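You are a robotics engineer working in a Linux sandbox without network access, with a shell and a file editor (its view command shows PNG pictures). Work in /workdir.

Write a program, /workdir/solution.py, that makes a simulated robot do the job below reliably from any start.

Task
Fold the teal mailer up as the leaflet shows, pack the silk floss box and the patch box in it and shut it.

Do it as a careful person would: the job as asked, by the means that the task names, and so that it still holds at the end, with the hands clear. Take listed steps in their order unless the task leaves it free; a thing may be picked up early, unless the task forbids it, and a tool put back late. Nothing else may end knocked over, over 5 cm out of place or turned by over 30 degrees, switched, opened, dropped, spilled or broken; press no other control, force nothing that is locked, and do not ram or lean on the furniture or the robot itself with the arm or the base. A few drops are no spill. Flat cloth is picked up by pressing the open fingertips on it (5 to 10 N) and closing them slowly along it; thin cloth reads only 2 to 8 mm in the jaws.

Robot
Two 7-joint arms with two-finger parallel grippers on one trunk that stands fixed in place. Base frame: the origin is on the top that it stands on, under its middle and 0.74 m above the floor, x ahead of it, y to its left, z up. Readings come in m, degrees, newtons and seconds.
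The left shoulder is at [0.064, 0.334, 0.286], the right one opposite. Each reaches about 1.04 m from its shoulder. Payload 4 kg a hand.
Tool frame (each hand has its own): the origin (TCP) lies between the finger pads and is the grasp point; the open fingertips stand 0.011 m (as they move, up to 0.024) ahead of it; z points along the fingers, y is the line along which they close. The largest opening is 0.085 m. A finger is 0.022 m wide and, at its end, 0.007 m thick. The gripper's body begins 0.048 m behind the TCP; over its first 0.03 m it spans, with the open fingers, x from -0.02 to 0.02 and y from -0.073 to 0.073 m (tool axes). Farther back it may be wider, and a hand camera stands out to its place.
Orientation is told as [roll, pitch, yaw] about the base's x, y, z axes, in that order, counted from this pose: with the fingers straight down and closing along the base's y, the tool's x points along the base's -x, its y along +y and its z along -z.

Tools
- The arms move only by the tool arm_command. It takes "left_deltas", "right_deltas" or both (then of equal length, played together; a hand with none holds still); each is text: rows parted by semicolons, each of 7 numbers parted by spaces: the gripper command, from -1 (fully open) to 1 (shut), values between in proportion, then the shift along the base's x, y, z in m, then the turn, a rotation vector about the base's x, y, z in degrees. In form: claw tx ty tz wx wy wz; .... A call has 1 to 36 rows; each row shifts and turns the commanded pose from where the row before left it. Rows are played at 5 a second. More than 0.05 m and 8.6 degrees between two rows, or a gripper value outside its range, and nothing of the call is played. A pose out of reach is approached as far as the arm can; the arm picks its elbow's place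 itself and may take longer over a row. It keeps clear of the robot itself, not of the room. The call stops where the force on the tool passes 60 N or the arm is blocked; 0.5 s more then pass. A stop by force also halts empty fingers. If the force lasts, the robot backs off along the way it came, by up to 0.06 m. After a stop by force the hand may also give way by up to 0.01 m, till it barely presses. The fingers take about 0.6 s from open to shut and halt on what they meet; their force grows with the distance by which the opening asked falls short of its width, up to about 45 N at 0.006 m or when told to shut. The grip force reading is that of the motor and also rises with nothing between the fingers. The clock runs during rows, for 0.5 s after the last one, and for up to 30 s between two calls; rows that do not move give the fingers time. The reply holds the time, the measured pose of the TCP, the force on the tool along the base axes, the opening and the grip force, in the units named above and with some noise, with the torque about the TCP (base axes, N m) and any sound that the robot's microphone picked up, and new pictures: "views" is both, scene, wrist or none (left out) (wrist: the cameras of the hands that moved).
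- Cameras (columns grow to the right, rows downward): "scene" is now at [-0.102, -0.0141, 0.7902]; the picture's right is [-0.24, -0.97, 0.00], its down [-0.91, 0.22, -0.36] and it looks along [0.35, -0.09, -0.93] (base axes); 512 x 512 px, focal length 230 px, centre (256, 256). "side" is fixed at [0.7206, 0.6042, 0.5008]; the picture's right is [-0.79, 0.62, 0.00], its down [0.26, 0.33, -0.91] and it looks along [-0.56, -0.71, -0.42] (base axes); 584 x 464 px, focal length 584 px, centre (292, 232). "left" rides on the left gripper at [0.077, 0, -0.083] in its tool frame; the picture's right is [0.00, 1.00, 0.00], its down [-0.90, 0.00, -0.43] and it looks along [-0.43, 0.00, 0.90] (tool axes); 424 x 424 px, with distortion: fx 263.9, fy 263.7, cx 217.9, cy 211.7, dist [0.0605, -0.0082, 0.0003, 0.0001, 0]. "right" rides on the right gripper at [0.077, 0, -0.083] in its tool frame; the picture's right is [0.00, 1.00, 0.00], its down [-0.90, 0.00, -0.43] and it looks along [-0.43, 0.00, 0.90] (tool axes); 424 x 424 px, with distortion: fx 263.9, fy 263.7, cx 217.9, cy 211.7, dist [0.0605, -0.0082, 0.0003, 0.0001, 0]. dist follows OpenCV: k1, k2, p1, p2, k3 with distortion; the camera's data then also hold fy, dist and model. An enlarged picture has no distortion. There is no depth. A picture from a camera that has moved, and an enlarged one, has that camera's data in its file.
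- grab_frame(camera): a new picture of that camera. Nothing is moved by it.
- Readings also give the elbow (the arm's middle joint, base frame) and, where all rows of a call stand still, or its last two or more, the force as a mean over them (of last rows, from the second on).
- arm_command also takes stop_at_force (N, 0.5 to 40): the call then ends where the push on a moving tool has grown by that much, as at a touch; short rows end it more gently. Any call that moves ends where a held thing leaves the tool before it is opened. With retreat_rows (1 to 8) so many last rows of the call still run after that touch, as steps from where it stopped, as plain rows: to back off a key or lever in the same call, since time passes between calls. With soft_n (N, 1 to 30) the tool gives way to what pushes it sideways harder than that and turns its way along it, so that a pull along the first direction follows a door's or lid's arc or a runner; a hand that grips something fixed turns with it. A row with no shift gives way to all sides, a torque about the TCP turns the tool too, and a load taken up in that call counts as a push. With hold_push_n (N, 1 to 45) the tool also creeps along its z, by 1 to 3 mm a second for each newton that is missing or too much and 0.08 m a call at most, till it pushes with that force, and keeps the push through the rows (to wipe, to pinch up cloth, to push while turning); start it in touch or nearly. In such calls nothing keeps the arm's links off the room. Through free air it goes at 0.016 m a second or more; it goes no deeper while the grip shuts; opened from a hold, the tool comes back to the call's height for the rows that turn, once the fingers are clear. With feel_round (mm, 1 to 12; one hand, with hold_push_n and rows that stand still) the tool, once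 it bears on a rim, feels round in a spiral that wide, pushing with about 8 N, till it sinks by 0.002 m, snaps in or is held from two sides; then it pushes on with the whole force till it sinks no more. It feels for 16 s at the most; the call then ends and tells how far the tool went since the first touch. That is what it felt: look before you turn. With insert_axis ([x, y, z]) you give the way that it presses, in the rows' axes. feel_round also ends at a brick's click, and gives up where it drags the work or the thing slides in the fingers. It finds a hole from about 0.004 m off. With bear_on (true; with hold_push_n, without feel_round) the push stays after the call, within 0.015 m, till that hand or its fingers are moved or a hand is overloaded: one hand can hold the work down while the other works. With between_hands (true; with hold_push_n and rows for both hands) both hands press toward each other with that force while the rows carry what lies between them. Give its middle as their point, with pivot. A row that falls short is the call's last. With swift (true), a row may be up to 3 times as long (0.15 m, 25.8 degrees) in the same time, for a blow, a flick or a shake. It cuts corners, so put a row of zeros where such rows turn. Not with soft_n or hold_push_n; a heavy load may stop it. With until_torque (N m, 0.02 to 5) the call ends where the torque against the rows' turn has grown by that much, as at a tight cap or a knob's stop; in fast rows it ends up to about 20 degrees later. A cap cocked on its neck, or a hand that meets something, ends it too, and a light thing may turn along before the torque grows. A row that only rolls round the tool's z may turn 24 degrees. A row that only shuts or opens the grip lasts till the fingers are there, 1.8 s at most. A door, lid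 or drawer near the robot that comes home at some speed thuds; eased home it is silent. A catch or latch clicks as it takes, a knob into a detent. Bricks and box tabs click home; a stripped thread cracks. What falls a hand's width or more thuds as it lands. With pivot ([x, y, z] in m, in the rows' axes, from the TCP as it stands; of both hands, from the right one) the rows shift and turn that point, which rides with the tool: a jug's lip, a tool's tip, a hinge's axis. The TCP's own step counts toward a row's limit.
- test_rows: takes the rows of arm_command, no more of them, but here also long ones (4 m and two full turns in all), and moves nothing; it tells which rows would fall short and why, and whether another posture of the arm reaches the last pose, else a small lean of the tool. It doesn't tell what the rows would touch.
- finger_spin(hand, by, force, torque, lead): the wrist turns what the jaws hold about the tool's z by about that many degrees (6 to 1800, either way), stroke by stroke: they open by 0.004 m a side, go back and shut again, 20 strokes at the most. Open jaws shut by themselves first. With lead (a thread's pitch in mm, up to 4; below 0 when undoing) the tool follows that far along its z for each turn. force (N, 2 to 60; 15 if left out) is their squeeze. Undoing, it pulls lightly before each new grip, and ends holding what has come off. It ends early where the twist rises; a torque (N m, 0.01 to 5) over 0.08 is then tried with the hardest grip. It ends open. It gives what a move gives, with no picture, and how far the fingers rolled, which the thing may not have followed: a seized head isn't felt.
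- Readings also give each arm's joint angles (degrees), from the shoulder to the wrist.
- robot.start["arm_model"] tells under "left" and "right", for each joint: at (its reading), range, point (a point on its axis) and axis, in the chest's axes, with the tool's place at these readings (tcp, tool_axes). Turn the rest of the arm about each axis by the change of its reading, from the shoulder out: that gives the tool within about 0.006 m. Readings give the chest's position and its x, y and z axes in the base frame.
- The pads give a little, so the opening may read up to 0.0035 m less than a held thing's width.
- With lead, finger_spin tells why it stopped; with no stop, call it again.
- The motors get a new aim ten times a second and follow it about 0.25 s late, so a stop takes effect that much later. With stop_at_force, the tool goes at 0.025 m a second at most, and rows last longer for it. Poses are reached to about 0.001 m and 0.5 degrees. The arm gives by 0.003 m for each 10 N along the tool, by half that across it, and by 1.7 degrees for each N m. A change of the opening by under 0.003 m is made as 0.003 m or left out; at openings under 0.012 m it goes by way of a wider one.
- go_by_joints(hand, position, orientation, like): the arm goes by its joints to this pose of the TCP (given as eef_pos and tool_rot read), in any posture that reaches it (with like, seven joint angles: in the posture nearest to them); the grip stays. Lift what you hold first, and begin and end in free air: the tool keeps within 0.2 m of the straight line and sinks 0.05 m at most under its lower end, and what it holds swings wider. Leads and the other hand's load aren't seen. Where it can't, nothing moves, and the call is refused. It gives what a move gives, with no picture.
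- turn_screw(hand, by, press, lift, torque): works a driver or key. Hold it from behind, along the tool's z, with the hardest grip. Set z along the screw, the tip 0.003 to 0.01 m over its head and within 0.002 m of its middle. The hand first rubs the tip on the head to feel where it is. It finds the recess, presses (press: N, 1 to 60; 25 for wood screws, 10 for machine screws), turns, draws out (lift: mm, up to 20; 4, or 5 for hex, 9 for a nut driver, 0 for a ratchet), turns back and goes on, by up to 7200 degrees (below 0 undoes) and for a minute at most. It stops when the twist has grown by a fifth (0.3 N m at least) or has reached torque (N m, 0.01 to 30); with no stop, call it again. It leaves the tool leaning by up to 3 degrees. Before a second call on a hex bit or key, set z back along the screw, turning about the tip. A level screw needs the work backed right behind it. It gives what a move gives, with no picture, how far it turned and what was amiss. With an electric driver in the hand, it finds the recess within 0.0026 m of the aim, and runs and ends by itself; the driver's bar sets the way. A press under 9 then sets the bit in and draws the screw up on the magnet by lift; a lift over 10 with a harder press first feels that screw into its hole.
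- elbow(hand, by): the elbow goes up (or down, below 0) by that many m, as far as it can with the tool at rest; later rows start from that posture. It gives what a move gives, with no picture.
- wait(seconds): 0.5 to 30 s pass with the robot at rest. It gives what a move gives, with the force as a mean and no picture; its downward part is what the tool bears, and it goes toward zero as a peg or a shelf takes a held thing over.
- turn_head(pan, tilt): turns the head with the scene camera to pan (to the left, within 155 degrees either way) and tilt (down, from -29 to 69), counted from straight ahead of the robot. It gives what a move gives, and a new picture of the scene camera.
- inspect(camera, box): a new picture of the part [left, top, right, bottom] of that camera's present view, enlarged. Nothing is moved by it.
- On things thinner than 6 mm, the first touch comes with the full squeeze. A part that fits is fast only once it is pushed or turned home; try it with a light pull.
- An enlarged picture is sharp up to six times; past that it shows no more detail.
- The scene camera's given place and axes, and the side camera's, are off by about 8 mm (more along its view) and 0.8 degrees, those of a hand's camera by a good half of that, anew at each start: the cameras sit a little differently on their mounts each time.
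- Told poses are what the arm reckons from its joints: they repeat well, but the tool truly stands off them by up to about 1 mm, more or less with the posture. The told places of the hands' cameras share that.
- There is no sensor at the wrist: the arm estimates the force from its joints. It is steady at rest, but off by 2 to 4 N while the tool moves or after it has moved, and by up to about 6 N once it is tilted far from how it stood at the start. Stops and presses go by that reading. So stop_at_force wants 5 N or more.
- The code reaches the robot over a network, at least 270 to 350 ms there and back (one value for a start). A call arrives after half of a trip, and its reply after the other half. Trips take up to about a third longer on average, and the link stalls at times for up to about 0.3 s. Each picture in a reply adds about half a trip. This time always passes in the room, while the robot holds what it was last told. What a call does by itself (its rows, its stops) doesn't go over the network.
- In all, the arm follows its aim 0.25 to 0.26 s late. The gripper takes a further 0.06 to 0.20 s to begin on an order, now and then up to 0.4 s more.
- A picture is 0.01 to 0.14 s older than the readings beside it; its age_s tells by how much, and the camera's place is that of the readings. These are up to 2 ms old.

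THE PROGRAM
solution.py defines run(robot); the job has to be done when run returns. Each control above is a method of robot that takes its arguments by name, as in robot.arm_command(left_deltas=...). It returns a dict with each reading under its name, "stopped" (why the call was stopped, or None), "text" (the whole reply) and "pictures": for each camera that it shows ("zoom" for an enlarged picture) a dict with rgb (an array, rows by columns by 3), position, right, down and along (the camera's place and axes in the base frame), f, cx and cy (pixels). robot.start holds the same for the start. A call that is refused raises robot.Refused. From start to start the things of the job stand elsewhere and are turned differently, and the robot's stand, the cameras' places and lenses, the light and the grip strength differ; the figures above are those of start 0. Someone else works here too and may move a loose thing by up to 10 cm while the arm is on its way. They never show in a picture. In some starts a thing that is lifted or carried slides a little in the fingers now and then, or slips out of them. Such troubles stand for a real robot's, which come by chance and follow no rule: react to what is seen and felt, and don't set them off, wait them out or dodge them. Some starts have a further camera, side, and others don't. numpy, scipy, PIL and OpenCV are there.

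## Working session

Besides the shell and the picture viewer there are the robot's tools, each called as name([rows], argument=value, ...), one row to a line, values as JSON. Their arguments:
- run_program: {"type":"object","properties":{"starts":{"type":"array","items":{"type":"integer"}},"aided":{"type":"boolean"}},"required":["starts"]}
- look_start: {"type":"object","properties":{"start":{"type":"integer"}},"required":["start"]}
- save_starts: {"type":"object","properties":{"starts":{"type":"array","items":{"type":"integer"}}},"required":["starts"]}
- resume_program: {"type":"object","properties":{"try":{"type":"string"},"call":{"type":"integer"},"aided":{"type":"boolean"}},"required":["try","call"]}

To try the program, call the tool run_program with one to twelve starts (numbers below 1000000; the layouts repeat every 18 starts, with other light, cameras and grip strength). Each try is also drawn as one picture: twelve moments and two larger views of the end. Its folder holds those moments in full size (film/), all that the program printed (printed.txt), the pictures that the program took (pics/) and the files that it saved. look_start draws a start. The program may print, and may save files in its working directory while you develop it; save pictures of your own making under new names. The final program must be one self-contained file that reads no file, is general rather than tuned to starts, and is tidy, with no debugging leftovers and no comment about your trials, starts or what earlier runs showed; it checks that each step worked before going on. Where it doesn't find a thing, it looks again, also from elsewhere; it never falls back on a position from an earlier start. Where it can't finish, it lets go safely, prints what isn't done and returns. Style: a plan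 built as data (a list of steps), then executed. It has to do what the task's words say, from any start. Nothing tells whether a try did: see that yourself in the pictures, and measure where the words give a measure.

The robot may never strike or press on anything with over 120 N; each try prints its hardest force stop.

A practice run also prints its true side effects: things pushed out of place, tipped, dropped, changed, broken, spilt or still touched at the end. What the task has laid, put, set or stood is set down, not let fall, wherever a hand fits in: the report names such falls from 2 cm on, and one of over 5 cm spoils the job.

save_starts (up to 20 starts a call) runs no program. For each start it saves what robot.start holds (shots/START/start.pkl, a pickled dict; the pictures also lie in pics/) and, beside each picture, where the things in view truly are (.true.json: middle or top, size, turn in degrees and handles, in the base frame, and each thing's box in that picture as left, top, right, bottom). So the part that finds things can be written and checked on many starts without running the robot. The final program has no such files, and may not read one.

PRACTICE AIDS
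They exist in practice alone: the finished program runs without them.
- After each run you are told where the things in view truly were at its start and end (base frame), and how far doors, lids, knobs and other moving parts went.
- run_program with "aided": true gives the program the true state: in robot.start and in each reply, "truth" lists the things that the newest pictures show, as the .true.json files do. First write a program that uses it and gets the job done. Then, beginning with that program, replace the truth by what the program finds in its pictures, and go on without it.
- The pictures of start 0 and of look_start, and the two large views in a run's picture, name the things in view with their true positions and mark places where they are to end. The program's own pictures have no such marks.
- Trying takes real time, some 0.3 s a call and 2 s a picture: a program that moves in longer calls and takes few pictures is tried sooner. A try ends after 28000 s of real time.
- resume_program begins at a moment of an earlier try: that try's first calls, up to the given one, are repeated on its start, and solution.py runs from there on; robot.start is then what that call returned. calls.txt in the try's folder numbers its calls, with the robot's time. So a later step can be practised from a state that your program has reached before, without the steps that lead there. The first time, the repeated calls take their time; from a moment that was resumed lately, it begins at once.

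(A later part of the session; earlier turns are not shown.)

View /workdir/v/a.png

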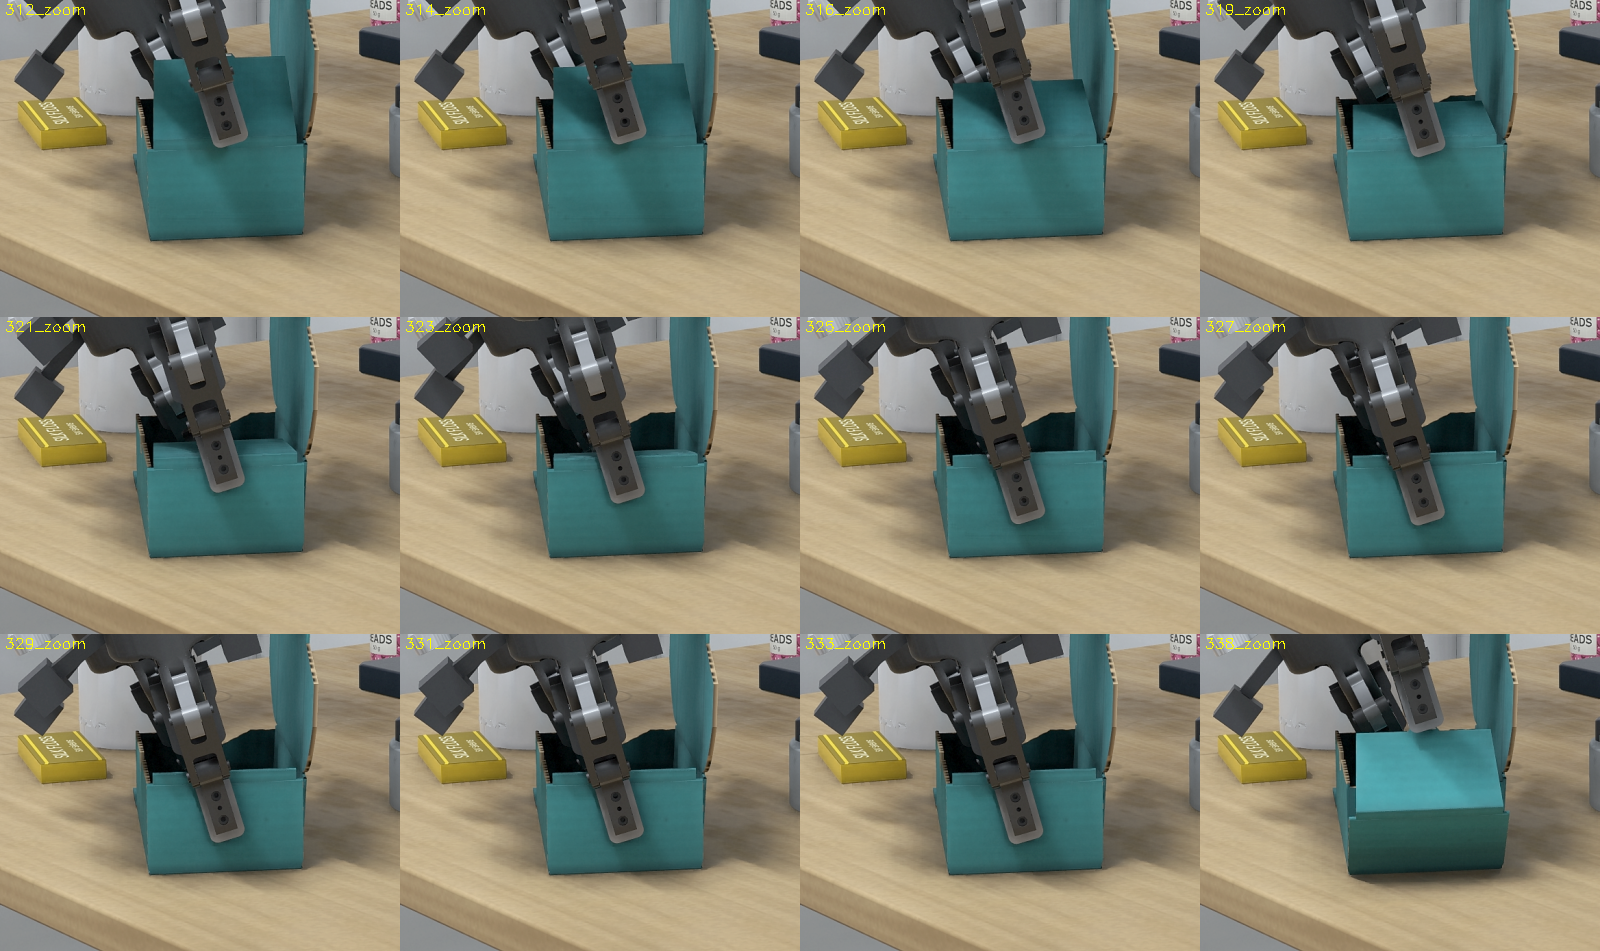

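```bash
cd /workdir; ls; wc -l src/*.py dev/*.py; cat src/b_model.py
```

```text
dev
last.sh
lg.sh
log.txt
mk.sh
mkx.sh
old
pics
runs
shots
show.py
solution.py
src
start0
v
    88 src/a_head.py
   116 src/b_model.py
   341 src/c_arms.py
    51 src/d_eyes.py
    61 src/d_truth.py
   141 src/e_push.py
   146 src/e_skill.py
    74 src/e_wall.py
    78 src/f_carry.py
    73 src/g_front.py
    67 src/h_side.py
    20 dev/dry.py
    32 dev/e1.py
    11 dev/e10.py
    11 dev/e11.py
    17 dev/e12.py
    12 dev/e13.py
    18 dev/e14.py
    22 dev/e15.py
    18 dev/e16.py
    12 dev/e17.py
    14 dev/e18.py
    13 dev/e19.py
    17 dev/e2.py
    33 dev/e3.py
    15 dev/e4.py
    14 dev/e5.py
    16 dev/e6.py
    24 dev/e7.py
    19 dev/e8.py
    14 dev/e9.py
    39 dev/kin.py
    75 dev/lib0.py
    74 dev/lib1.py
    33 dev/mock.py
    14 dev/rect.py
    17 dev/steps.py
    10 dev/t.py
    14 dev/t_ear.py
    12 dev/t_front.py
    12 dev/t_push.py
    22 dev/tab.py
     3 dev/w.py
    24 dev/x1.py
  1937 total
# ---------------------------------------------------------------- the mailer

CARD = 0.003                    # thickness
HALF_LENGTH, HALF_WIDTH = 0.0833, 0.0475        # of the floor, from crease to crease
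WALL = 0.0568                   # height of a wall
EAR_X, EAR = 0.080, 0.0427      # where an ear's crease is, and its length
TOP, INNER = 0.0068, 0.0538     # the strip on top of a side wall, and the inner wall
LID, TUCK = 0.0912, 0.050
WING_X, WING = 0.0723, 0.047
LID_Y = HALF_WIDTH + WALL       # where the lid begins in the flat blank
TUCK_END = LID_Y + LID + TUCK
INNER_X = HALF_LENGTH + WALL + TOP
RIM_X, RIM_Z = HALF_LENGTH - TOP / 2, WALL + CARD       # the top of a finished side wall
SIDES = (1, -1)

Panel = namedtuple("Panel", "parent crease outward outline")


def both_halves(half):
    return half + [(-x, y) for x, y in reversed(half)]


def cut_blank():
    """The panels as they lie in the flat blank, each after the one that it hangs on."""
    a, b = HALF_LENGTH, HALF_WIDTH
    top_x, inner_x, end_x = a + WALL, a + WALL + TOP, a + WALL + TOP + INNER
    tuck_y, end_y = LID_Y + LID, LID_Y + LID + TUCK
    ear = [(EAR_X, 0.0505), (0.119, 0.0505), (0.1227, 0.054), (0.1227, 0.0862),
           (0.098, 0.1005), (EAR_X, 0.1018)]
    wing = [(WING_X, 0.107), (0.0775, 0.1072), (0.088, 0.1115), (0.100, 0.121),
            (0.1105, 0.1325), (0.1193, 0.1455), (0.1193, 0.1715), (WING_X, 0.188)]
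    panels = {
        "floor": (None, (0, 0), Y, both_halves([(a, -b), (a, b)])),
        "front": ("floor", (0, -b), -Y, both_halves(
            [(EAR_X, -b), (EAR_X, -0.1035), (0.0103, -0.1035), (0.0085, -0.0975),
             (0.004, -0.094)])),
        "back": ("floor", (0, b), Y, both_halves([(EAR_X, b), (EAR_X, LID_Y)])),
        "lid": ("back", (0, LID_Y), Y, both_halves([(WING_X, LID_Y), (WING_X, tuck_y)])),
        "tuck": ("lid", (0, tuck_y), Y, both_halves(
            [(0.067, tuck_y), (0.067, 0.2255), (0.0655, 0.2332), (0.0611, 0.2396),
             (0.0547, 0.244), (0.047, end_y)]))}
    for s in SIDES:
        for name, parent, x, outline in (
                ("front ear", "front", EAR_X, [(x, -y) for x, y in ear]),
                ("back ear", "back", EAR_X, ear),
                ("wing", "lid", WING_X, wing),
                ("outer", "floor", a,
                 [(a, -0.0487), (top_x, -0.0487), (top_x, 0.0487), (a, 0.0487)]),
                ("top", ("outer", s), top_x,
                 [(top_x, -0.0445), (inner_x, -0.0445), (inner_x, 0.0445), (top_x, 0.0445)]),
                ("inner", ("top", s), inner_x,
                 [(inner_x, -0.044), (end_x, -0.0417), (end_x, 0.0417), (inner_x, 0.044)])):
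            panels[name, s] = (parent, (s * x, 0), s * X, [(s * u, v) for u, v in outline])
    return {name: Panel(parent, np.r_[crease, CARD / 2], outward,
                        np.array([(u, v, CARD / 2) for u, v in outline]))
            for name, (parent, crease, outward, outline) in panels.items()}


def fill(outline):
    """Small spheres along an outline and over the area inside it."""
    rim = joined(*(rod(a, b, 0.002) for a, b in zip(outline, np.roll(outline, -1, 0))))
    contour = np.float32(outline[:, :2] * 1000)
    grid = itertools.product(*(np.arange(v.min() + 0.007, v.max(), 0.012) for v in outline.T[:2]))
    return joined(rim, *([x, y, CARD / 2, 0.002] for x, y in grid
                         if cv2.pointPolygonTest(contour, (x * 1000, y * 1000), True) > 3))


PANELS = cut_blank()
PANEL_SPHERES = {name: fill(panel.outline) for name, panel in PANELS.items()}


class Mailer:
    """Where the mailer stands and how far each of its creases is folded."""

    def __init__(self, middle, yaw, folds=None):
        self.middle, self.yaw = flat(middle), wrap(yaw)
        self.folds = {**dict.fromkeys(PANELS, 0.0), **(folds or {})}
        self.axes = turn(yaw * UP)
        self.x, self.y = self.axes.T[:2]

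    def at(self, x, y, z=0.0):
        return self.middle + self.axes @ [x, y, z]

    def folded(self, folds):
        return Mailer(self.middle, self.yaw, {**self.folds, **folds})

    def moved(self, middle, yaw):
        return Mailer(middle, yaw, self.folds)

    def placings(self):
        """Per panel, the turn and shift that take it from the flat blank to the base frame."""
        placed = {None: (self.axes, self.middle)}
        for name, panel in PANELS.items():
            R, t = placed[panel.parent]
            fold = turn(cross(panel.outward, UP) * self.folds[name])
            placed[name] = (R @ fold, t + R @ (panel.crease - fold @ panel.crease))
        return placed

    def on(self, name, x, y, lift=0.0):
        """Where a point of the flat blank is now; lift is toward the panel's inner face."""
        R, t = self.placings()[name]
        return R @ [x, y, CARD / 2 + lift] + t

    def outlines(self):
        placed = self.placings()
        return {name: panel.outline @ placed[name][0].T + placed[name][1]
                for name, panel in PANELS.items()}

    def spheres(self, names=PANELS):
        """The raised parts of these panels, as obstacles."""
        placed = self.placings()
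        cloud = joined(*(np.c_[PANEL_SPHERES[name][:, :3] @ placed[name][0].T + placed[name][1],
                               PANEL_SPHERES[name][:, 3]] for name in names))
        return cloud[cloud[:, 2] > 0.007]
```

```bash
cd /workdir; cat src/a_head.py src/c_arms.py
```

```text
"""Fold the teal mailer as its leaflet shows, pack the two boxes in it and shut it.

Lengths are in metres and angles in degrees.  The mailer's own frame has its origin on the
table under the middle of its floor, x along its length and y from the front wall to the lid.
"""
import itertools
import re
from collections import namedtuple
from contextlib import contextmanager
from functools import partial

import cv2
import numpy as np
from scipy.optimize import least_squares
from scipy.spatial.distance import cdist
from scipy.spatial.transform import Rotation

# ---------------------------------------------------------------- geometry

X, Y, UP = np.eye(3)
LEVEL = np.zeros(3)


class Failure(Exception):
    """A step could not be carried out."""


def sin(angle):
    return np.sin(np.radians(angle))


def cos(angle):
    return np.cos(np.radians(angle))


def wrap(angle):
    return (angle + 180) % 360 - 180


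def norm(v):
    return np.linalg.norm(v, axis=-1)


def unit(v):
    return np.asarray(v, float) / max(norm(v), 1e-12)


def cross(a, b):
    return np.array([a[1] * b[2] - a[2] * b[1], a[2] * b[0] - a[0] * b[2],
                     a[0] * b[1] - a[1] * b[0]])


def flat(v):
    return np.asarray(v, float) * [1, 1, 0]


def heading(azimuth):
    return np.array([cos(azimuth), sin(azimuth), 0.0])


def azimuth_of(v):
    return np.degrees(np.arctan2(v[1], v[0]))


def turn(vector):
    """The matrix of a rotation vector."""
    return cv2.Rodrigues(np.radians(np.asarray(vector, float)))[0]


def turn_between(start, end):
    return Rotation.from_matrix(end @ start.T).as_rotvec(degrees=True)


def rod(start, end, radius):
    """Obstacles are rows of spheres (x, y, z, radius); these fill a rod with round ends."""
    count = int(norm(np.subtract(end, start)) / max(0.6 * radius, 0.008)) + 2
    return np.c_[np.linspace(start, end, count), np.full(count, radius)]


def joined(*obstacles):
    return np.vstack([np.zeros((0, 4)), *obstacles])


def clearance(some, others):
    gaps = cdist(some[:, :3], others[:, :3]) - some[:, 3:] - others[:, 3]
    return gaps.min(initial=1.0)


# ---------------------------------------------------------------- arms and hands

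HANDS = ("left", "right")
OTHER = {"left": "right", "right": "left"}
WIDEST = 0.085
PAD_WIDTH, PAD_THICKNESS = 0.022, 0.0047
UPPER_ARM, FOREARM, HAND_LENGTH = 0.4208, 0.3143, 0.3095
POINTING_DOWN = np.diag([-1.0, 1.0, -1.0])

# The post that carries the scene camera: its foot, its bracket and its pole.
POST = joined(rod((0, 0, 0), (0, 0, 0.03), 0.05), rod((-0.06, 0, 0.1), (0.045, 0, 0.1), 0.025),
              rod((-0.02, 0, 0.1), (-0.11, 0, 0.85), 0.028))
# Spheres (tool x, y, z, radius) round the gripper's body, its cameras and the wrist.
HAND_BODY = np.array(
    [(0, 0, -0.085, 0.039), (0, 0, -0.125, 0.044), (0, 0, -0.17, 0.047), (0, 0, -0.215, 0.047),
     (0, 0, -0.26, 0.047), (0, 0, -0.31, 0.06), (0.08, 0, -0.09, 0.024),
     (0.055, 0, -0.115, 0.018), (0.058, 0.028, -0.16, 0.022), (0.058, -0.028, -0.16, 0.022),
     (-0.043, 0, -0.105, 0.021), (0, 0.047, -0.068, 0.018), (0, -0.047, -0.068, 0.018),
     (0, 0.04, -0.09, 0.022), (0, -0.04, -0.09, 0.022)])

CAMERA_IN_TOOL = np.array([0.077, 0, -0.083])

Pose = namedtuple("Pose", "p R gap")


def tip_reach(gap):
    """How far the fingertips stand ahead of the TCP at this opening."""
    return np.sqrt(0.0575 ** 2 - (gap / 2 - 0.0055) ** 2) - 0.033


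def attitude(camera, lean=LEVEL):
    """Tool axes: camera toward one level direction, wrist leaning by another (in degrees)."""
    x = unit(flat(camera))
    return turn(cross(UP, lean)) @ np.c_[x, cross(-UP, x), -UP]


def tip_at(point, R, gap=0.0, x=0.0, y=0.0):
    """The pose that puts the place (x, y) of the plane of the fingertips on a point."""
    return Pose(point - R @ [x, y, tip_reach(gap)], R, gap)


def tip_of(pose, x=0.0, y=0.0):
    return pose.p + pose.R @ [x, y, tip_reach(pose.gap)]


def tip_corners(R, gap=0.0):
    """The outer corners of the fingertips, from the point between them."""
    return np.array([R @ [i * PAD_WIDTH / 2, j * (gap / 2 + PAD_THICKNESS), 0]
                     for i in SIDES for j in SIDES])


def shifted(pose, by):
    return pose._replace(p=pose.p + by)


def backed_off(pose, by):
    return shifted(pose, -by * pose.R[:, 2])


def standing(point, R, gap=0.0):
    """The pose in which the lowest corner of the fingertips is at a point's height."""
    return tip_at(point - tip_corners(R, gap)[:, 2].min() * UP, R, gap)


def poking(point, R):
    """The pose in which the lowest edge or corner of the shut fingertips is on a point."""
    corners = tip_corners(R)
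    weights = np.exp(-corners[:, 2] / 0.001)
    return standing(point - flat(weights @ corners) / weights.sum(), R)


def looking(eye, target, above=UP):
    """The pose in which the hand camera, at `eye`, sees a target clear of the fingers."""
    sight = unit(target - eye)
    across = unit(cross(sight, above))
    pointing = turn(12 * across) @ sight
    R = np.c_[cross(across, pointing), across, pointing]
    return Pose(eye - R @ CAMERA_IN_TOOL, R, 0.0)


def above_table(pose):
    lowest = tip_of(pose)[2] + tip_corners(pose.R, pose.gap)[:, 2].min()
    return shifted(pose, max(0, 0.001 - lowest) * UP)


def hand_spheres(pose):
    reach = tip_reach(pose.gap)
    fingers = [(0, s * (pose.gap / 2 + out), reach - back, radius) for s in SIDES
               for out, back, radius in ((0.002, 0.011, 0.011), (0.006, 0.03, 0.013),
                                         (0.015, 0.052, 0.018))]
    spheres = np.vstack([fingers, HAND_BODY])
    return np.c_[spheres[:, :3] @ pose.R.T + pose.p, spheres[:, 3]]


Posture = namedtuple("Posture", "elbow wrist slack zero_roll")


class Arm:
    """One arm, reckoned with its elbow up, and the pose that its hand was last sent to."""

    def __init__(self, start, side):
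        model = start["arm_model"][side]
        points = np.array(model["point"]) @ np.array(start["chest axes"]) + start["chest position"]
        self.shoulder = np.r_[points[0, :2], points[1, 2]]
        self.sign = 1 if side == "left" else -1
        self.base = rod(flat(self.shoulder), self.shoulder, 0.052)
        self.parked = Pose(np.array([0.27, self.sign * 0.54, 0.29]), attitude(X), 0.0)
        self.watching = looking(np.array([0.34, self.sign * 0.27, 0.35]), np.array([0.17, 0, 0.05]),
                                X + self.sign * Y)
        self.pose = None
        self.pressing = None

    def posture(self, p, pointing):
        """Elbow and wrist for a hand, with the degrees left to the joints' ends."""
        wrist = p - HAND_LENGTH * pointing
        span = np.clip(norm(wrist - self.shoulder), 0.12, UPPER_ARM + FOREARM - 1e-3)
        along = unit(wrist - self.shoulder)
        ahead = (UPPER_ARM ** 2 - FOREARM ** 2 + span ** 2) / (2 * span)
        elbow = (self.shoulder + ahead * along
                 + np.sqrt(UPPER_ARM ** 2 - ahead ** 2) * unit(UP - along[2] * along))
        forearm = unit(wrist - elbow)
        bend, cock = np.degrees(np.arccos(np.clip(
            [unit(elbow - self.shoulder) @ forearm, forearm @ pointing], -1, 1)))
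        slack = min(145 - bend, bend - 20, 117 - cock, cock - 12,
                    300 * (norm(flat(wrist - self.shoulder)) - 0.12))
        return Posture(elbow, wrist, slack, unit(forearm - (forearm @ pointing) * pointing))

    def roll(self, pose):
        """The angle of the last joint."""
        zero, (camera, _, pointing) = self.posture(pose.p, pose.R[:, 2]).zero_roll, pose.R.T
        return np.degrees(np.arctan2(cross(zero, camera) @ pointing, zero @ camera))

    def slack(self, pose):
        return min(self.posture(pose.p, pose.R[:, 2]).slack, (170 - abs(self.roll(pose))) / 2)

    def links(self, pose):
        elbow, wrist = self.posture(pose.p, pose.R[:, 2])[:2]
        return joined(rod(self.shoulder, elbow, 0.07), rod(elbow, wrist, 0.055))

    def spheres(self, pose):
        return joined(self.base, self.links(pose), hand_spheres(pose))

    def room(self, pose, obstacles):
        """The least distance of hand and arm from the obstacles and from the arm's own base."""
        hand = hand_spheres(pose)
        return min(clearance(joined(hand, self.links(pose)), obstacles), clearance(hand, self.base),
                   (hand[6:, 2] - hand[6:, 3]).min())

    def blend(self, start, end, rolls, swing=False):
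        """Poses from start to end, straight or swinging round the base, rolling evenly."""
        angles = [azimuth_of(pose.p - self.shoulder) * swing for pose in (start, end)]
        (p0, z0), (p1, z1) = (np.array([pose.p - self.shoulder, pose.R[:, 2]]) @ turn(angle * UP)
                              for pose, angle in zip((start, end), angles))
        count = int(max(norm(end.p - start.p) / 0.04, abs(rolls[1] - rolls[0]) / 15,
                        abs(angles[1] - angles[0]) / 8, norm(z1 - z0) / 0.12)) + 1
        poses = []
        for k in np.arange(1, count) / count:
            swung = turn(np.interp(k, (0, 1), angles) * UP)
            p, z = self.shoulder + swung @ (p0 + k * (p1 - p0)), swung @ unit(z0 + k * (z1 - z0))
            x = turn(z * np.interp(k, (0, 1), rolls)) @ self.posture(p, z).zero_roll
            poses.append(Pose(p, np.c_[x, cross(z, x), z], end.gap))
        return poses + [end]


class Rig:
    """Moves both hands through lists of absolute poses and keeps what the robot reports."""

    def __init__(self, robot):
        self.robot = robot
        self.reading = robot.start
        self.arms = {side: Arm(robot.start, side) for side in HANDS}
        self.furniture = joined()
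        self.heard = ""
        for side, arm in self.arms.items():
            arm.pose = self.measured(side)

    def note(self, reply):
        self.reading = reply
        self.heard += reply["text"]
        return reply

    def measured(self, side):
        R = Rotation.from_euler("xyz", self.reading[side + "_tool_rot"], degrees=True).as_matrix()
        return Pose(np.array(self.reading[side + "_eef_pos"]), R @ POINTING_DOWN,
                    float(np.clip(self.reading[side + "_finger_gap"], 0, WIDEST)))

    def lag(self, side):
        """How far the hand is held off its commanded place: the arm's spring tells the load."""
        return self.measured(side).p - self.arms[side].pose.p

    def steps(self, side, path, step):
        """The path cut into poses that are one row apart."""
        pose, poses = self.arms[side].pose, []
        for goal in path:
            spin = turn_between(pose.R, goal.R)
            count = max(1, int(np.ceil(max(norm(goal.p - pose.p) / step, norm(spin) / 8.4) - 1e-6)))
            poses += [Pose(pose.p + k * (goal.p - pose.p), turn(k * spin) @ pose.R, goal.gap)
                      for k in np.arange(1, count + 1) / count]
            pose = goal
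        return poses

    def play(self, side, path, step=0.03, **options):
        """Follow a path, `step` metres a row; tells why the hand was stopped, if it was.

        Card that slides off the fingers ends a call too; then the rest is played."""
        arm, stops = self.arms[side], 0
        while path:
            path = self.steps(side, path, step)
            poses = [arm.pose] + path[:36]
            shifts = np.diff(np.round([pose.p - arm.pose.p for pose in poses], 4), axis=0)
            rows = [np.r_[1 - 2 * b.gap / WIDEST, shift, turn_between(a.R, b.R)]
                    for a, b, shift in zip(poses, poses[1:], shifts)]
            text = "; ".join(" ".join(f"{v:.5f}" for v in row) for row in rows)
            reply = self.note(self.robot.arm_command(
                **{side + "_deltas": text}, views="none", **options))
            stopped = reply["stopped"]
            if "out of reach" in reply["text"] and norm(self.measured(side).p - poses[-1].p) > 0.004:
                stopped = stopped or "out of reach"
            if not stopped:
                arm.pose, path = poses[-1]._replace(p=arm.pose.p + shifts.sum(0)), path[36:]
                continue
            row = re.search(r"row (\d+)", stopped)
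            done = min(int(row.group(1)), len(rows)) - 1 if row else 0
            arm.pose, stops = self.measured(side)._replace(gap=path[done].gap), stops + 1
            if "left the tool" not in stopped or stops > 5:
                return stopped
            if not arm.pressing:
                self.keep_pressing(OTHER[side])
            path = path[done:]
        return None

    def move(self, side, path, step=0.03):
        stopped = self.play(side, path, step)
        if stopped:
            raise Failure(f"the {side} hand was stopped: {stopped}")

    def withdraw(self, side, by, gap=None, step=0.02):
        """Back the hand off from where it is."""
        pose, self.arms[side].pressing = self.arms[side].pose, None
        self.play(side, [Pose(self.measured(side).p + by, pose.R, pose.gap if gap is None else gap)],
                  step)

    def obstacles(self, side, *things, alone=False):
        other = self.arms[OTHER[side]]
        return joined(POST, self.furniture, other.spheres(other.parked if alone else other.pose),
                      *things)

    def fits(self, side, poses, *things, room=0.008, alone=False):
        """Whether the arm can take these poses; `alone` reckons with the other one parked."""
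        arm = self.arms[side]
        if any(arm.slack(pose) < 2 for pose in poses):
            return False
        obstacles = self.obstacles(side, *things, alone=alone)
        return all(arm.room(pose, obstacles) > room for pose in poses)

    def routes(self, side, goal):
        """Ways to a pose: straight, then ever higher and wider arches."""
        arm = self.arms[side]
        start = arm.pose._replace(gap=goal.gap)
        roll = arm.roll(start)
        roll += 360 * round((arm.sign * self.reading[side + "_joint angles"][6] - roll) / 360)
        rolls = (roll, arm.roll(goal))
        yield arm.blend(start, goal, rolls)
        for height, bulge, swing in itertools.product(
                (0.12, 0.2, 0.28), (0, 0.08, 0.16), (False, True)):
            a, b = (shifted(pose, max(0, height - pose.p[2]) * UP) for pose in (start, goal))
            turns = (roll + wrap(arm.roll(a) - roll), rolls[1] + wrap(arm.roll(b) - rolls[1]))
            over = arm.blend(a, b, turns, swing)
            over = [shifted(pose, bulge * sin(180 * (i + 1) / len(over)) * X)
                    for i, pose in enumerate(over)]
            yield (arm.blend(start, a, (roll, turns[0])) + over
                   + arm.blend(b, goal, (turns[1], rolls[1])))
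        chance = np.random.default_rng(0)
        for _ in range(150):
            a, b = (Pose(pose.p - chance.uniform(0.02, 0.2) * pose.R[:, 2] + chance.normal(0, 0.04, 3),
                         turn(chance.normal(0, 12, 3)) @ pose.R, goal.gap) for pose in (start, goal))
            turns = (roll + wrap(arm.roll(a) - roll), rolls[1] + wrap(arm.roll(b) - rolls[1]))
            yield (arm.blend(start, a, (roll, turns[0])) + arm.blend(a, b, turns, chance.random() < 0.5)
                   + arm.blend(b, goal, (turns[1], rolls[1])))

    def find_route(self, side, goal, *things):
        """The roomiest way to a pose, clear of the robot, the furniture and the things, or None."""
        arm, obstacles = self.arms[side], self.obstacles(side, *things)

        def margin(pose):
            return min(arm.room(pose, obstacles), arm.slack(pose) / 450)

        ends = [(pose.p, margin(pose) - 0.002) for pose in (arm.pose._replace(gap=goal.gap), goal)]
        best = (-0.016, None)
        for route in self.routes(side, goal):
            merit = np.inf
            for pose in route:
                wanted = min(0.02, *(had + 0.1 * norm(pose.p - p) for p, had in ends))
                merit = min(merit, margin(pose) - wanted)
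                if merit <= best[0]:
                    break
            best = max(best, (merit, route), key=lambda entry: entry[0])
            if merit >= 0:
                break
        if best[0] < 0: print('TIGHT',side,round(best[0],4),arm.pose.p,goal.p) #DBG
        return best[1]

    def travel(self, side, goal, *things):
        route = self.find_route(side, goal, *things)
        if not route:
            raise Failure(f"no free way for the {side} hand")
        self.move(side, route, 0.048)

    def go(self, side, goal, *things):
        """Travel to a pose; the other hand is parked first if it is in the way."""
        arm, other = self.arms[side], self.arms[OTHER[side]]
        if norm(arm.pose.p - goal.p) + norm(turn_between(arm.pose.R, goal.R)) / 500 < 0.004:
            return
        route = self.fits(side, [goal], room=0.002) and self.find_route(side, goal, *things)
        if route:
            self.move(side, route, 0.048)
        else:
            self.travel(OTHER[side], other.parked, *things)
            self.travel(side, goal, *things)

    def make_room(self, side, path, *things):
        """Park the other hand if this one would meet it on a path."""
        if not self.fits(side, path, room=0.02):
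            self.go(OTHER[side], self.arms[OTHER[side]].parked, *things)

    def press(self, side, pose):
        """Bear down where the fingertips just touch in this pose; the arm is the spring."""
        self.move(side, [shifted(pose, 0.006 * UP)])
        self.move(side, [shifted(pose, -0.009 * UP)] * 2, 0.005)
        self.arms[side].pressing = self.arms[side].pose

    def keep_pressing(self, side):
        """A stop takes the load off both arms, so a hand that holds the work presses anew."""
        arm = self.arms[side]
        print('   holder',self.reading[side+'_contact_force'],self.lag(side)) #DBG
        arm.pose = self.measured(side)._replace(gap=arm.pose.gap)
        if arm.pressing:
            self.play(side, [arm.pressing], 0.005)
            print('   holder',self.reading[side+'_contact_force'],self.lag(side)) #DBG
```

```bash
cd /workdir; cat src/d_eyes.py src/d_truth.py src/e_skill.py src/e_wall.py
```

```text
# ---------------------------------------------------------------- cameras

View = namedtuple("View", "camera rgb position axes f centre")      # axes: right, down, along


def view_of(camera, picture):
    return View(camera, picture["rgb"], np.array(picture["position"]),
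                np.array([picture["right"], picture["down"], picture["along"]]),
                picture["f"], np.array([picture["cx"], picture["cy"]]))


def project(view, points):
    local = (points - view.position) @ view.axes.T
    return view.centre + view.f * local[..., :2] / np.maximum(local[..., 2:], 0.01)


class Eyes:
    """Takes enlarged pictures of parts of the room."""

    def __init__(self, rig):
        self.rig = rig
        self.frames = {side: view_of(side, rig.robot.grab_frame(camera=side)["pictures"][side])
                       for side in HANDS}
        self.held = {side: rig.measured(side) for side in HANDS}
        self.turn_head(0)

    def turn_head(self, pan):
        reply = self.rig.note(self.rig.robot.turn_head(pan=pan, tilt=69))
        self.frames["scene"] = view_of("scene", reply["pictures"]["scene"])

    def frame(self, camera):
        """The camera's whole view, from where it is now."""
        frame = self.frames[camera]
        if camera in HANDS:
            then, now = self.held[camera], self.rig.measured(camera)
            spin = now.R @ then.R.T
            return frame._replace(position=now.p + spin @ (frame.position - then.p),
                                  axes=frame.axes @ spin.T)
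        return frame

    def snapshot(self, camera, points):
        """A picture of the part of the camera's view that holds these points."""
        frame = self.frame(camera)
        size, pixels = len(frame.rgb), project(frame, points)
        low, high = np.clip([pixels.min(0), pixels.max(0)], 0, size)
        span = int(np.clip(max(high - low), size / 5, size))
        corner = np.clip((low + high - span) / 2, 0, size - span).astype(int).tolist()
        reply = self.rig.robot.inspect(camera=camera, box=corner + [v + span for v in corner])
        return view_of(camera, reply["pictures"]["zoom"])


import builtins
np.set_printoptions(precision=4, suppress=True, linewidth=200)
_log=open('log.txt','w')
def print(*a): builtins.print(*a,file=_log,flush=True)
TRUE={'front wall':'front','back wall':'back','lid':'lid','tuck flap':'tuck'}
for _s,_n in((1,'right'),(-1,'left')):
    for _a,_b in(('front ear','front ear'),('back ear','back ear'),('outer wall','outer'),('wall top','top'),('inner wall','inner'),('lid wing','wing')): TRUE[_n+' '+_a]=(_b,_s)
def short(k): return k if isinstance(k,str) else ''.join(w[0] for w in k[0].split())+'+-'[k[1]<0]
class Spy:
    """wraps the robot: keeps the truth, logs odd replies"""
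    def __init__(s,robot):
        s._r=robot; s.T={}; s.start=robot.start; s.Refused=robot.Refused; s.seen={}; s.n=0; s.time=0; s.take(robot.start); s.cams=dict(robot.start.get('pictures') or {})
    def take(s,r):
        s.time=r.get('time',s.time)
        for x in r.get('truth') or []: k=x['name'].replace('teal mailer ',''); s.T[k]=x; s.seen[k]=s.n
    def __getattr__(s,k):
        f=getattr(s._r,k)
        def g(**kw):
            r=f(**kw); s.n+=1; s.take(r)
            if k=='grab_frame': s.cams.update(r['pictures'])
            if k in('arm_command','go_by_joints'):
                ex=[l[:170] for l in r['text'].split('\n') if l and not l.startswith(('left_','right_','time','chest','head')) and 'joints allow' not in l and 'as was asked' not in l]
                if ex: print('   !',s.n,ex)
            return r
        return g
    def mailer(s):
        m=s.T['teal mailer']
        return Mailer(m['centre'],m['yaw'],{v:s.T[k]['now'] for k,v in TRUE.items() if k in s.T})
    def text(s):
        m=s.T['teal mailer']
        return ' '.join('%s=%.0f%s'%(short(v),s.T[k]['now'],'?'*(s.seen[k]<s.n)) for k,v in TRUE.items() if k in s.T and abs(s.T[k]['now'])>1.5)+' | %s %.0f %s'%(m['centre'],m['yaw'],m['tilt'] or '')
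    def zoom(s,cam,p,size=0.3):
        if cam not in s.cams: s.grab_frame(camera=cam)
        c=s.cams[cam]
        d=np.array(p)-c['position']; z=d@c['along']; u=c['cx']+c['f']*(d@c['right'])/z; v=c['cy']+c['f']*(d@c['down'])/z; r=c['f']*size/2/z
        H,W=c['rgb'].shape[:2]
        return s.inspect(camera=cam,box=[int(max(0,u-r)),int(max(0,v-r)),int(min(W,u+r)),int(min(H,v+r))])
def dbg(job,tag,side=None):
    r=job.rig; e=''
    if side and job.peek: job.robot.zoom(PEEK[0],job.mailer.at(*PEEK[1]),PEEK[2])
    if side:
        a=r.arms[side]; e='lag %s gap %.4f slack %.0f room %.3f'%((job.mailer.axes.T@r.lag(side)*1e3).round(1),r.reading[side+'_finger_gap'],a.slack(a.pose),a.room(a.pose,r.obstacles(side)))
    print('[%d %.0fs] %s:'%(job.robot.n,job.robot.time,tag),job.robot.text(),e)
import pickle
PEEK=['scene',(0,0.03,0.04),0.4]
class Job:
    def __init__(s,robot):
        s.robot=Spy(robot); s.rig=Rig(s.robot); s.boxes={}; s.eyes=Eyes(s.rig); s.k=0; s.peek=0.4; s.robot.grab_frame(camera='scene')
        s.mailer=s.robot.mailer()
    def expect(s,folds): s.mailer=s.mailer.folded(folds)
    def look(s):
        rig=s.rig
        for side in sorted(HANDS,key=lambda side:-rig.arms[side].pose.p[2]): rig.go(side,rig.arms[side].watching,s.things())
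        pts=np.vstack(list(s.mailer.outlines().values())); pts=np.vstack([pts+0.03*v for v in (X,-X,Y,-Y,UP)])
        n0=s.robot.n
        views=[s.eyes.snapshot(c,pts) for c in ('scene',*HANDS)]
        guess=s.mailer; m=s.robot.mailer()
        s.mailer=Mailer(m.middle,m.yaw,{**guess.folds,**{v:s.robot.T[k]['now'] for k,v in TRUE.items() if k in s.robot.T and s.robot.seen[k]>n0}})
        pickle.dump(dict(views=[tuple(v._replace(rgb=cv2.imencode('.png',v.rgb)[1])) for v in views],guess=(guess.middle,guess.yaw,guess.folds),true=(s.mailer.middle,s.mailer.yaw,s.mailer.folds),poses={h:tuple(rig.measured(h)) for h in HANDS},T=dict(s.robot.T)),open('look%03d.pkl'%s.k,'wb')); s.k+=1
        return s.mailer
    def things(s): return s.mailer.spheres()
# ---------------------------------------------------------------- holding and folding flaps

TABLE_DEPTH = 0.275     # the table reaches at least this far ahead
Flap = namedtuple("Flap", "crease outward length")      # crease: a point on it, on the table


def swept(rig, side, path, count=7):
    """What an arm passes through on a path, as obstacles."""
    picks = np.unique(np.linspace(0, len(path) - 1, count).round().astype(int))
    return joined(*(rig.arms[side].spheres(path[i]) for i in picks))


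def can_follow(rig, side, path, *things):
    rolls = [rig.arms[side].roll(pose) for pose in path]
    return abs(np.diff(rolls)).max() < 120 and rig.fits(side, path, *things, room=0.003, alone=True)


def find_hold(job, side, spots, things):
    """A pose in which this hand can press one of the spots down, or None."""
    arm, obstacles = job.rig.arms[side], joined(POST, job.rig.furniture, things)
    best = (-np.inf, None)
    for amount in (0, 10, 18, 26, 35):
        if best[0] > 0.016 - amount * 3e-4:
            break
        azimuths = np.linspace(0, 360, 1 + int(amount * 0.7), endpoint=False)
        for azimuth, spot, camera in itertools.product(azimuths, spots, (90, -90, 0, 180)):
            R = attitude(heading(job.mailer.yaw + camera), amount * heading(azimuth))
            pose = poking(spot, R)
            if spot[0] < TABLE_DEPTH - 0.005 and arm.slack(pose) > 4:
                room = min(arm.room(pose, obstacles), 0.016)
                if room > 0.002:
                    best = max(best, (room - amount * 3e-4, pose), key=lambda entry: entry[0])
    return best[1]


def pair_up(job, options, states):
    """Of the options (path, spots), the first in which one hand can follow the path while the
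    other one holds a spot down: (hand, path, hold), or None."""
    rig = job.rig
    panels = joined(*(state.spheres() for state in states))
    for path, spots in options:
        for side in sorted(HANDS, key=lambda side: -rig.arms[side].sign * (path[0].p - spots[0])[1]):
            if can_follow(rig, side, path):
                higher = panels[panels[:, 2] > spots[0][2] + 0.002]
                hold = find_hold(job, OTHER[side], spots, joined(higher, swept(rig, side, path)))
                if hold:
                    return side, path, hold
    return None


@contextmanager
def holding(job, options, states):
    """One hand holds the mailer down while the other works; gives that hand and its path."""
    rig = job.rig
    found = pair_up(job, options, states)
    if not found:
        raise Failure("the hands cannot both reach the mailer")
    side, path, hold = found
    print('hold',OTHER[side],job.mailer.axes.T@(tip_of(hold)-job.mailer.middle),hold.R[:,2].round(2),hold.R[:,0].round(1),'work',job.mailer.axes.T@(tip_of(path[0])-job.mailer.middle),path[0].R[:,2].round(2)) #DBG
    rig.go(OTHER[side], shifted(hold, 0.03 * UP), job.things())
    rig.press(OTHER[side], hold)
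    rig.travel(side, path[0], job.things())
    yield side, path[1:]
    dbg(job,'worked',side) #DBG
    rig.travel(side, rig.arms[side].watching, job.things())
    rig.withdraw(OTHER[side], 0.04 * UP)


def flap_pose(flap, across, up, lean, aside):
    """The shut hand with the lower edge of its side that faces the crease at (across, up)."""
    R = turn(cross(UP, flap.outward) * lean) @ attitude(flap.outward, aside)
    low = PAD_THICKNESS * sin(norm(aside))
    return tip_at(flap.crease + across * flap.outward + (up + low) * UP, R, x=-PAD_WIDTH / 2)


def asides(flap):
    """Leans along the crease, which may bring a flap within reach."""
    along = cross(UP, flap.outward)
    return [amount * along * (1 if along[0] > 0 else -1) for amount in (0, 12, 24, -12, 34)]


FLICK_PRELOAD = 0.008       # how far the hand is sent into a flap's edge
FLICK_DEPTH = 0.0025        # and into the table


def flick_path(flap, aside, angle=60):
    """The fingertips bear on the edge of a flat flap and take it up by friction."""
    path = [flap_pose(flap, flap.length + 0.012, up, 0, aside) for up in (0.03, -FLICK_DEPTH)]
    for t in np.linspace(0, angle, int(angle / 5) + 1):
        path.append(flap_pose(flap, (flap.length - FLICK_PRELOAD) * cos(t),
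                              (flap.length - 0.55 * FLICK_PRELOAD) * sin(t) - FLICK_DEPTH * cos(t),
                              min(t, 15), aside))
    return path + [shifted(path[-1], 0.025 * (cos(angle) * flap.outward + sin(angle) * UP))]


def flick_options(job, flap, spots):
    return ((flick_path(flap, aside), spots) for aside in asides(flap)), [job.mailer]


def flick(job, name, flap, spots):
    """Raise a flat flap so far that it stays off the table when it springs back."""
    rig = job.rig
    with holding(job, *flick_options(job, flap, spots)) as (side, path):
        rig.move(side, path[:2] + path[1:-1], 0.008)
        dbg(job,'peak',side) #DBG
        rig.withdraw(side, path[-1].p - path[-2].p)
        job.expect({name: 24})


def bearing_pose(flap, edge, angle, depth, lean, aside):
    """The shut hand behind a panel that stands at an angle, its tip so far in from the edge.

    `edge` is (across, up) of that edge on the panel's outer face, from the flap's crease."""
    slope = max(angle, 90 - lean)
    across, up = (edge - depth * np.array([cos(slope), sin(slope)])
                  + PAD_WIDTH * max(0, -sin(angle + lean)) * np.array([sin(angle), -cos(angle)]))
    return flap_pose(flap, across, max(up, 0.0005 + PAD_WIDTH * sin(lean)), lean, aside)


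def from_outside(flap, path):
    return [shifted(path[0], 0.02 * flap.outward + up * UP) for up in (0.04, 0)] + path


def sweep_path(flap, start, aside, lean, end=170):
    """Push a raised flap up and over."""
    return from_outside(flap, [
        bearing_pose(flap, np.array([flap.length * cos(t) + CARD / 2 * sin(t),
                                     flap.length * sin(t) + CARD / 2 * (1 - cos(t))]),
                     t, 0.013, lean, aside)
        for t in np.linspace(start, end, int((end - start) / 8) + 2)])


def crease_wall(job, name, options, states):
    """Bend a wall far over and keep it there till it will stand upright by itself."""
    rig = job.rig
    with holding(job, options, states) as (side, path):
        rig.move(side, path[:-6], 0.015)
        rig.move(side, path[-6:], 0.008)
        dbg(job,'peak',side) #DBG
        rig.note(rig.robot.wait(seconds=20))
        dbg(job,'held',side) #DBG
        rig.move(side, path[-2:max(1, len(path) - 14):-1], 0.02)
        rig.withdraw(side, path[0].p - path[1].p + 0.05 * UP)
        job.expect({name: 88, **{(name + " ear", s): -22 for s in SIDES}})


# ---------------------------------------------------------------- the back wall

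BLANK_PLACES = {s: Mailer([0.167, -s * 0.138, 0], s * 55 - 90) for s in SIDES}


def tuck_flap(mailer):
    """The flat tuck flap, and the spots at which the lid can be held down beside it."""
    return (Flap(mailer.at(0, LID_Y + LID), mailer.y, TUCK),
            [mailer.at(0, y, CARD) for y in (0.15, 0.12, 0.17)])


def lift_tuck(job):
    flick(job, "tuck", *tuck_flap(job.mailer))


def back_flap(mailer):
    far = np.sign(mailer.x[0])
    return (Flap(mailer.at(0, HALF_WIDTH), mailer.y, WALL),
            [mailer.at(far * x, y, CARD)
             for x, y in ((0.12, -0.03), (0.17, -0.025), (0.13, 0), (0.175, 0))])


def lid_swing_path(mailer, flap, aside):
    """Swing lid and back wall up by the tuck flap; the tip slides outward, or the lid buckles."""
    path = []
    for t in (0, 5, 10, *range(15, 126, 10)):
        give = min(t, 13)
        folds = {"back": mailer.folds["back"] * (1 - t / 125) + t, "lid": mailer.folds["lid"] + give,
                 "tuck": max(mailer.folds["tuck"], 20) + 0.7 * give}
        edge = mailer.folded(folds).on("tuck", 0, TUCK_END, -CARD / 2) - flap.crease
        path.append(bearing_pose(flap, np.array([edge @ mailer.y, edge[2]]), sum(folds.values()),
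                                 np.interp(t, (0, 10, 125), (0.012, 0.028, 0.014)), 25, aside))
    return from_outside(flap, path)


def back_wall_states(mailer):
    return [mailer.folded({"back": angle}) for angle in (20, 90, 105, 120, 135, 150)]


def lid_swing_options(job):
    flap, spots = back_flap(job.mailer)
    return (((lid_swing_path(job.mailer, flap, aside), spots) for aside in asides(flap)),
            back_wall_states(job.mailer))


def swing_lid_up(job):
    with holding(job, *lid_swing_options(job)) as (side, path):
        job.rig.move(side, path, 0.025)
        dbg(job,'peak',side) #DBG
        job.rig.move(side, path[-2:7:-1], 0.04)
        job.rig.withdraw(side, 0.02 * job.mailer.y + 0.04 * UP)
        job.expect({"back": 61})


def back_sweep_options(job, start):
    flap, spots = back_flap(job.mailer)
    return (((sweep_path(flap, start, aside, 35), spots) for aside in asides(flap)),
            back_wall_states(job.mailer))


def crease_back_wall(job):
    crease_wall(job, "back", *back_sweep_options(job, job.mailer.folds["back"] - 5))


def back_wall_has_room(job):
    rig, mailer = job.rig, job.mailer
    fixed = joined(POST, rig.furniture, *(arm.base for arm in rig.arms.values()))
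    swing = joined(*(mailer.folded({"back": angle}).spheres() for angle in range(10, 151, 10)))
    return (clearance(swing, fixed) > 0.004
            and max(outline[:, 0].max() for outline in mailer.outlines().values()) < 0.38
            and pair_up(job, *flick_options(job, *tuck_flap(mailer)))
            and pair_up(job, *lid_swing_options(job)) and pair_up(job, *back_sweep_options(job, 55)))
```

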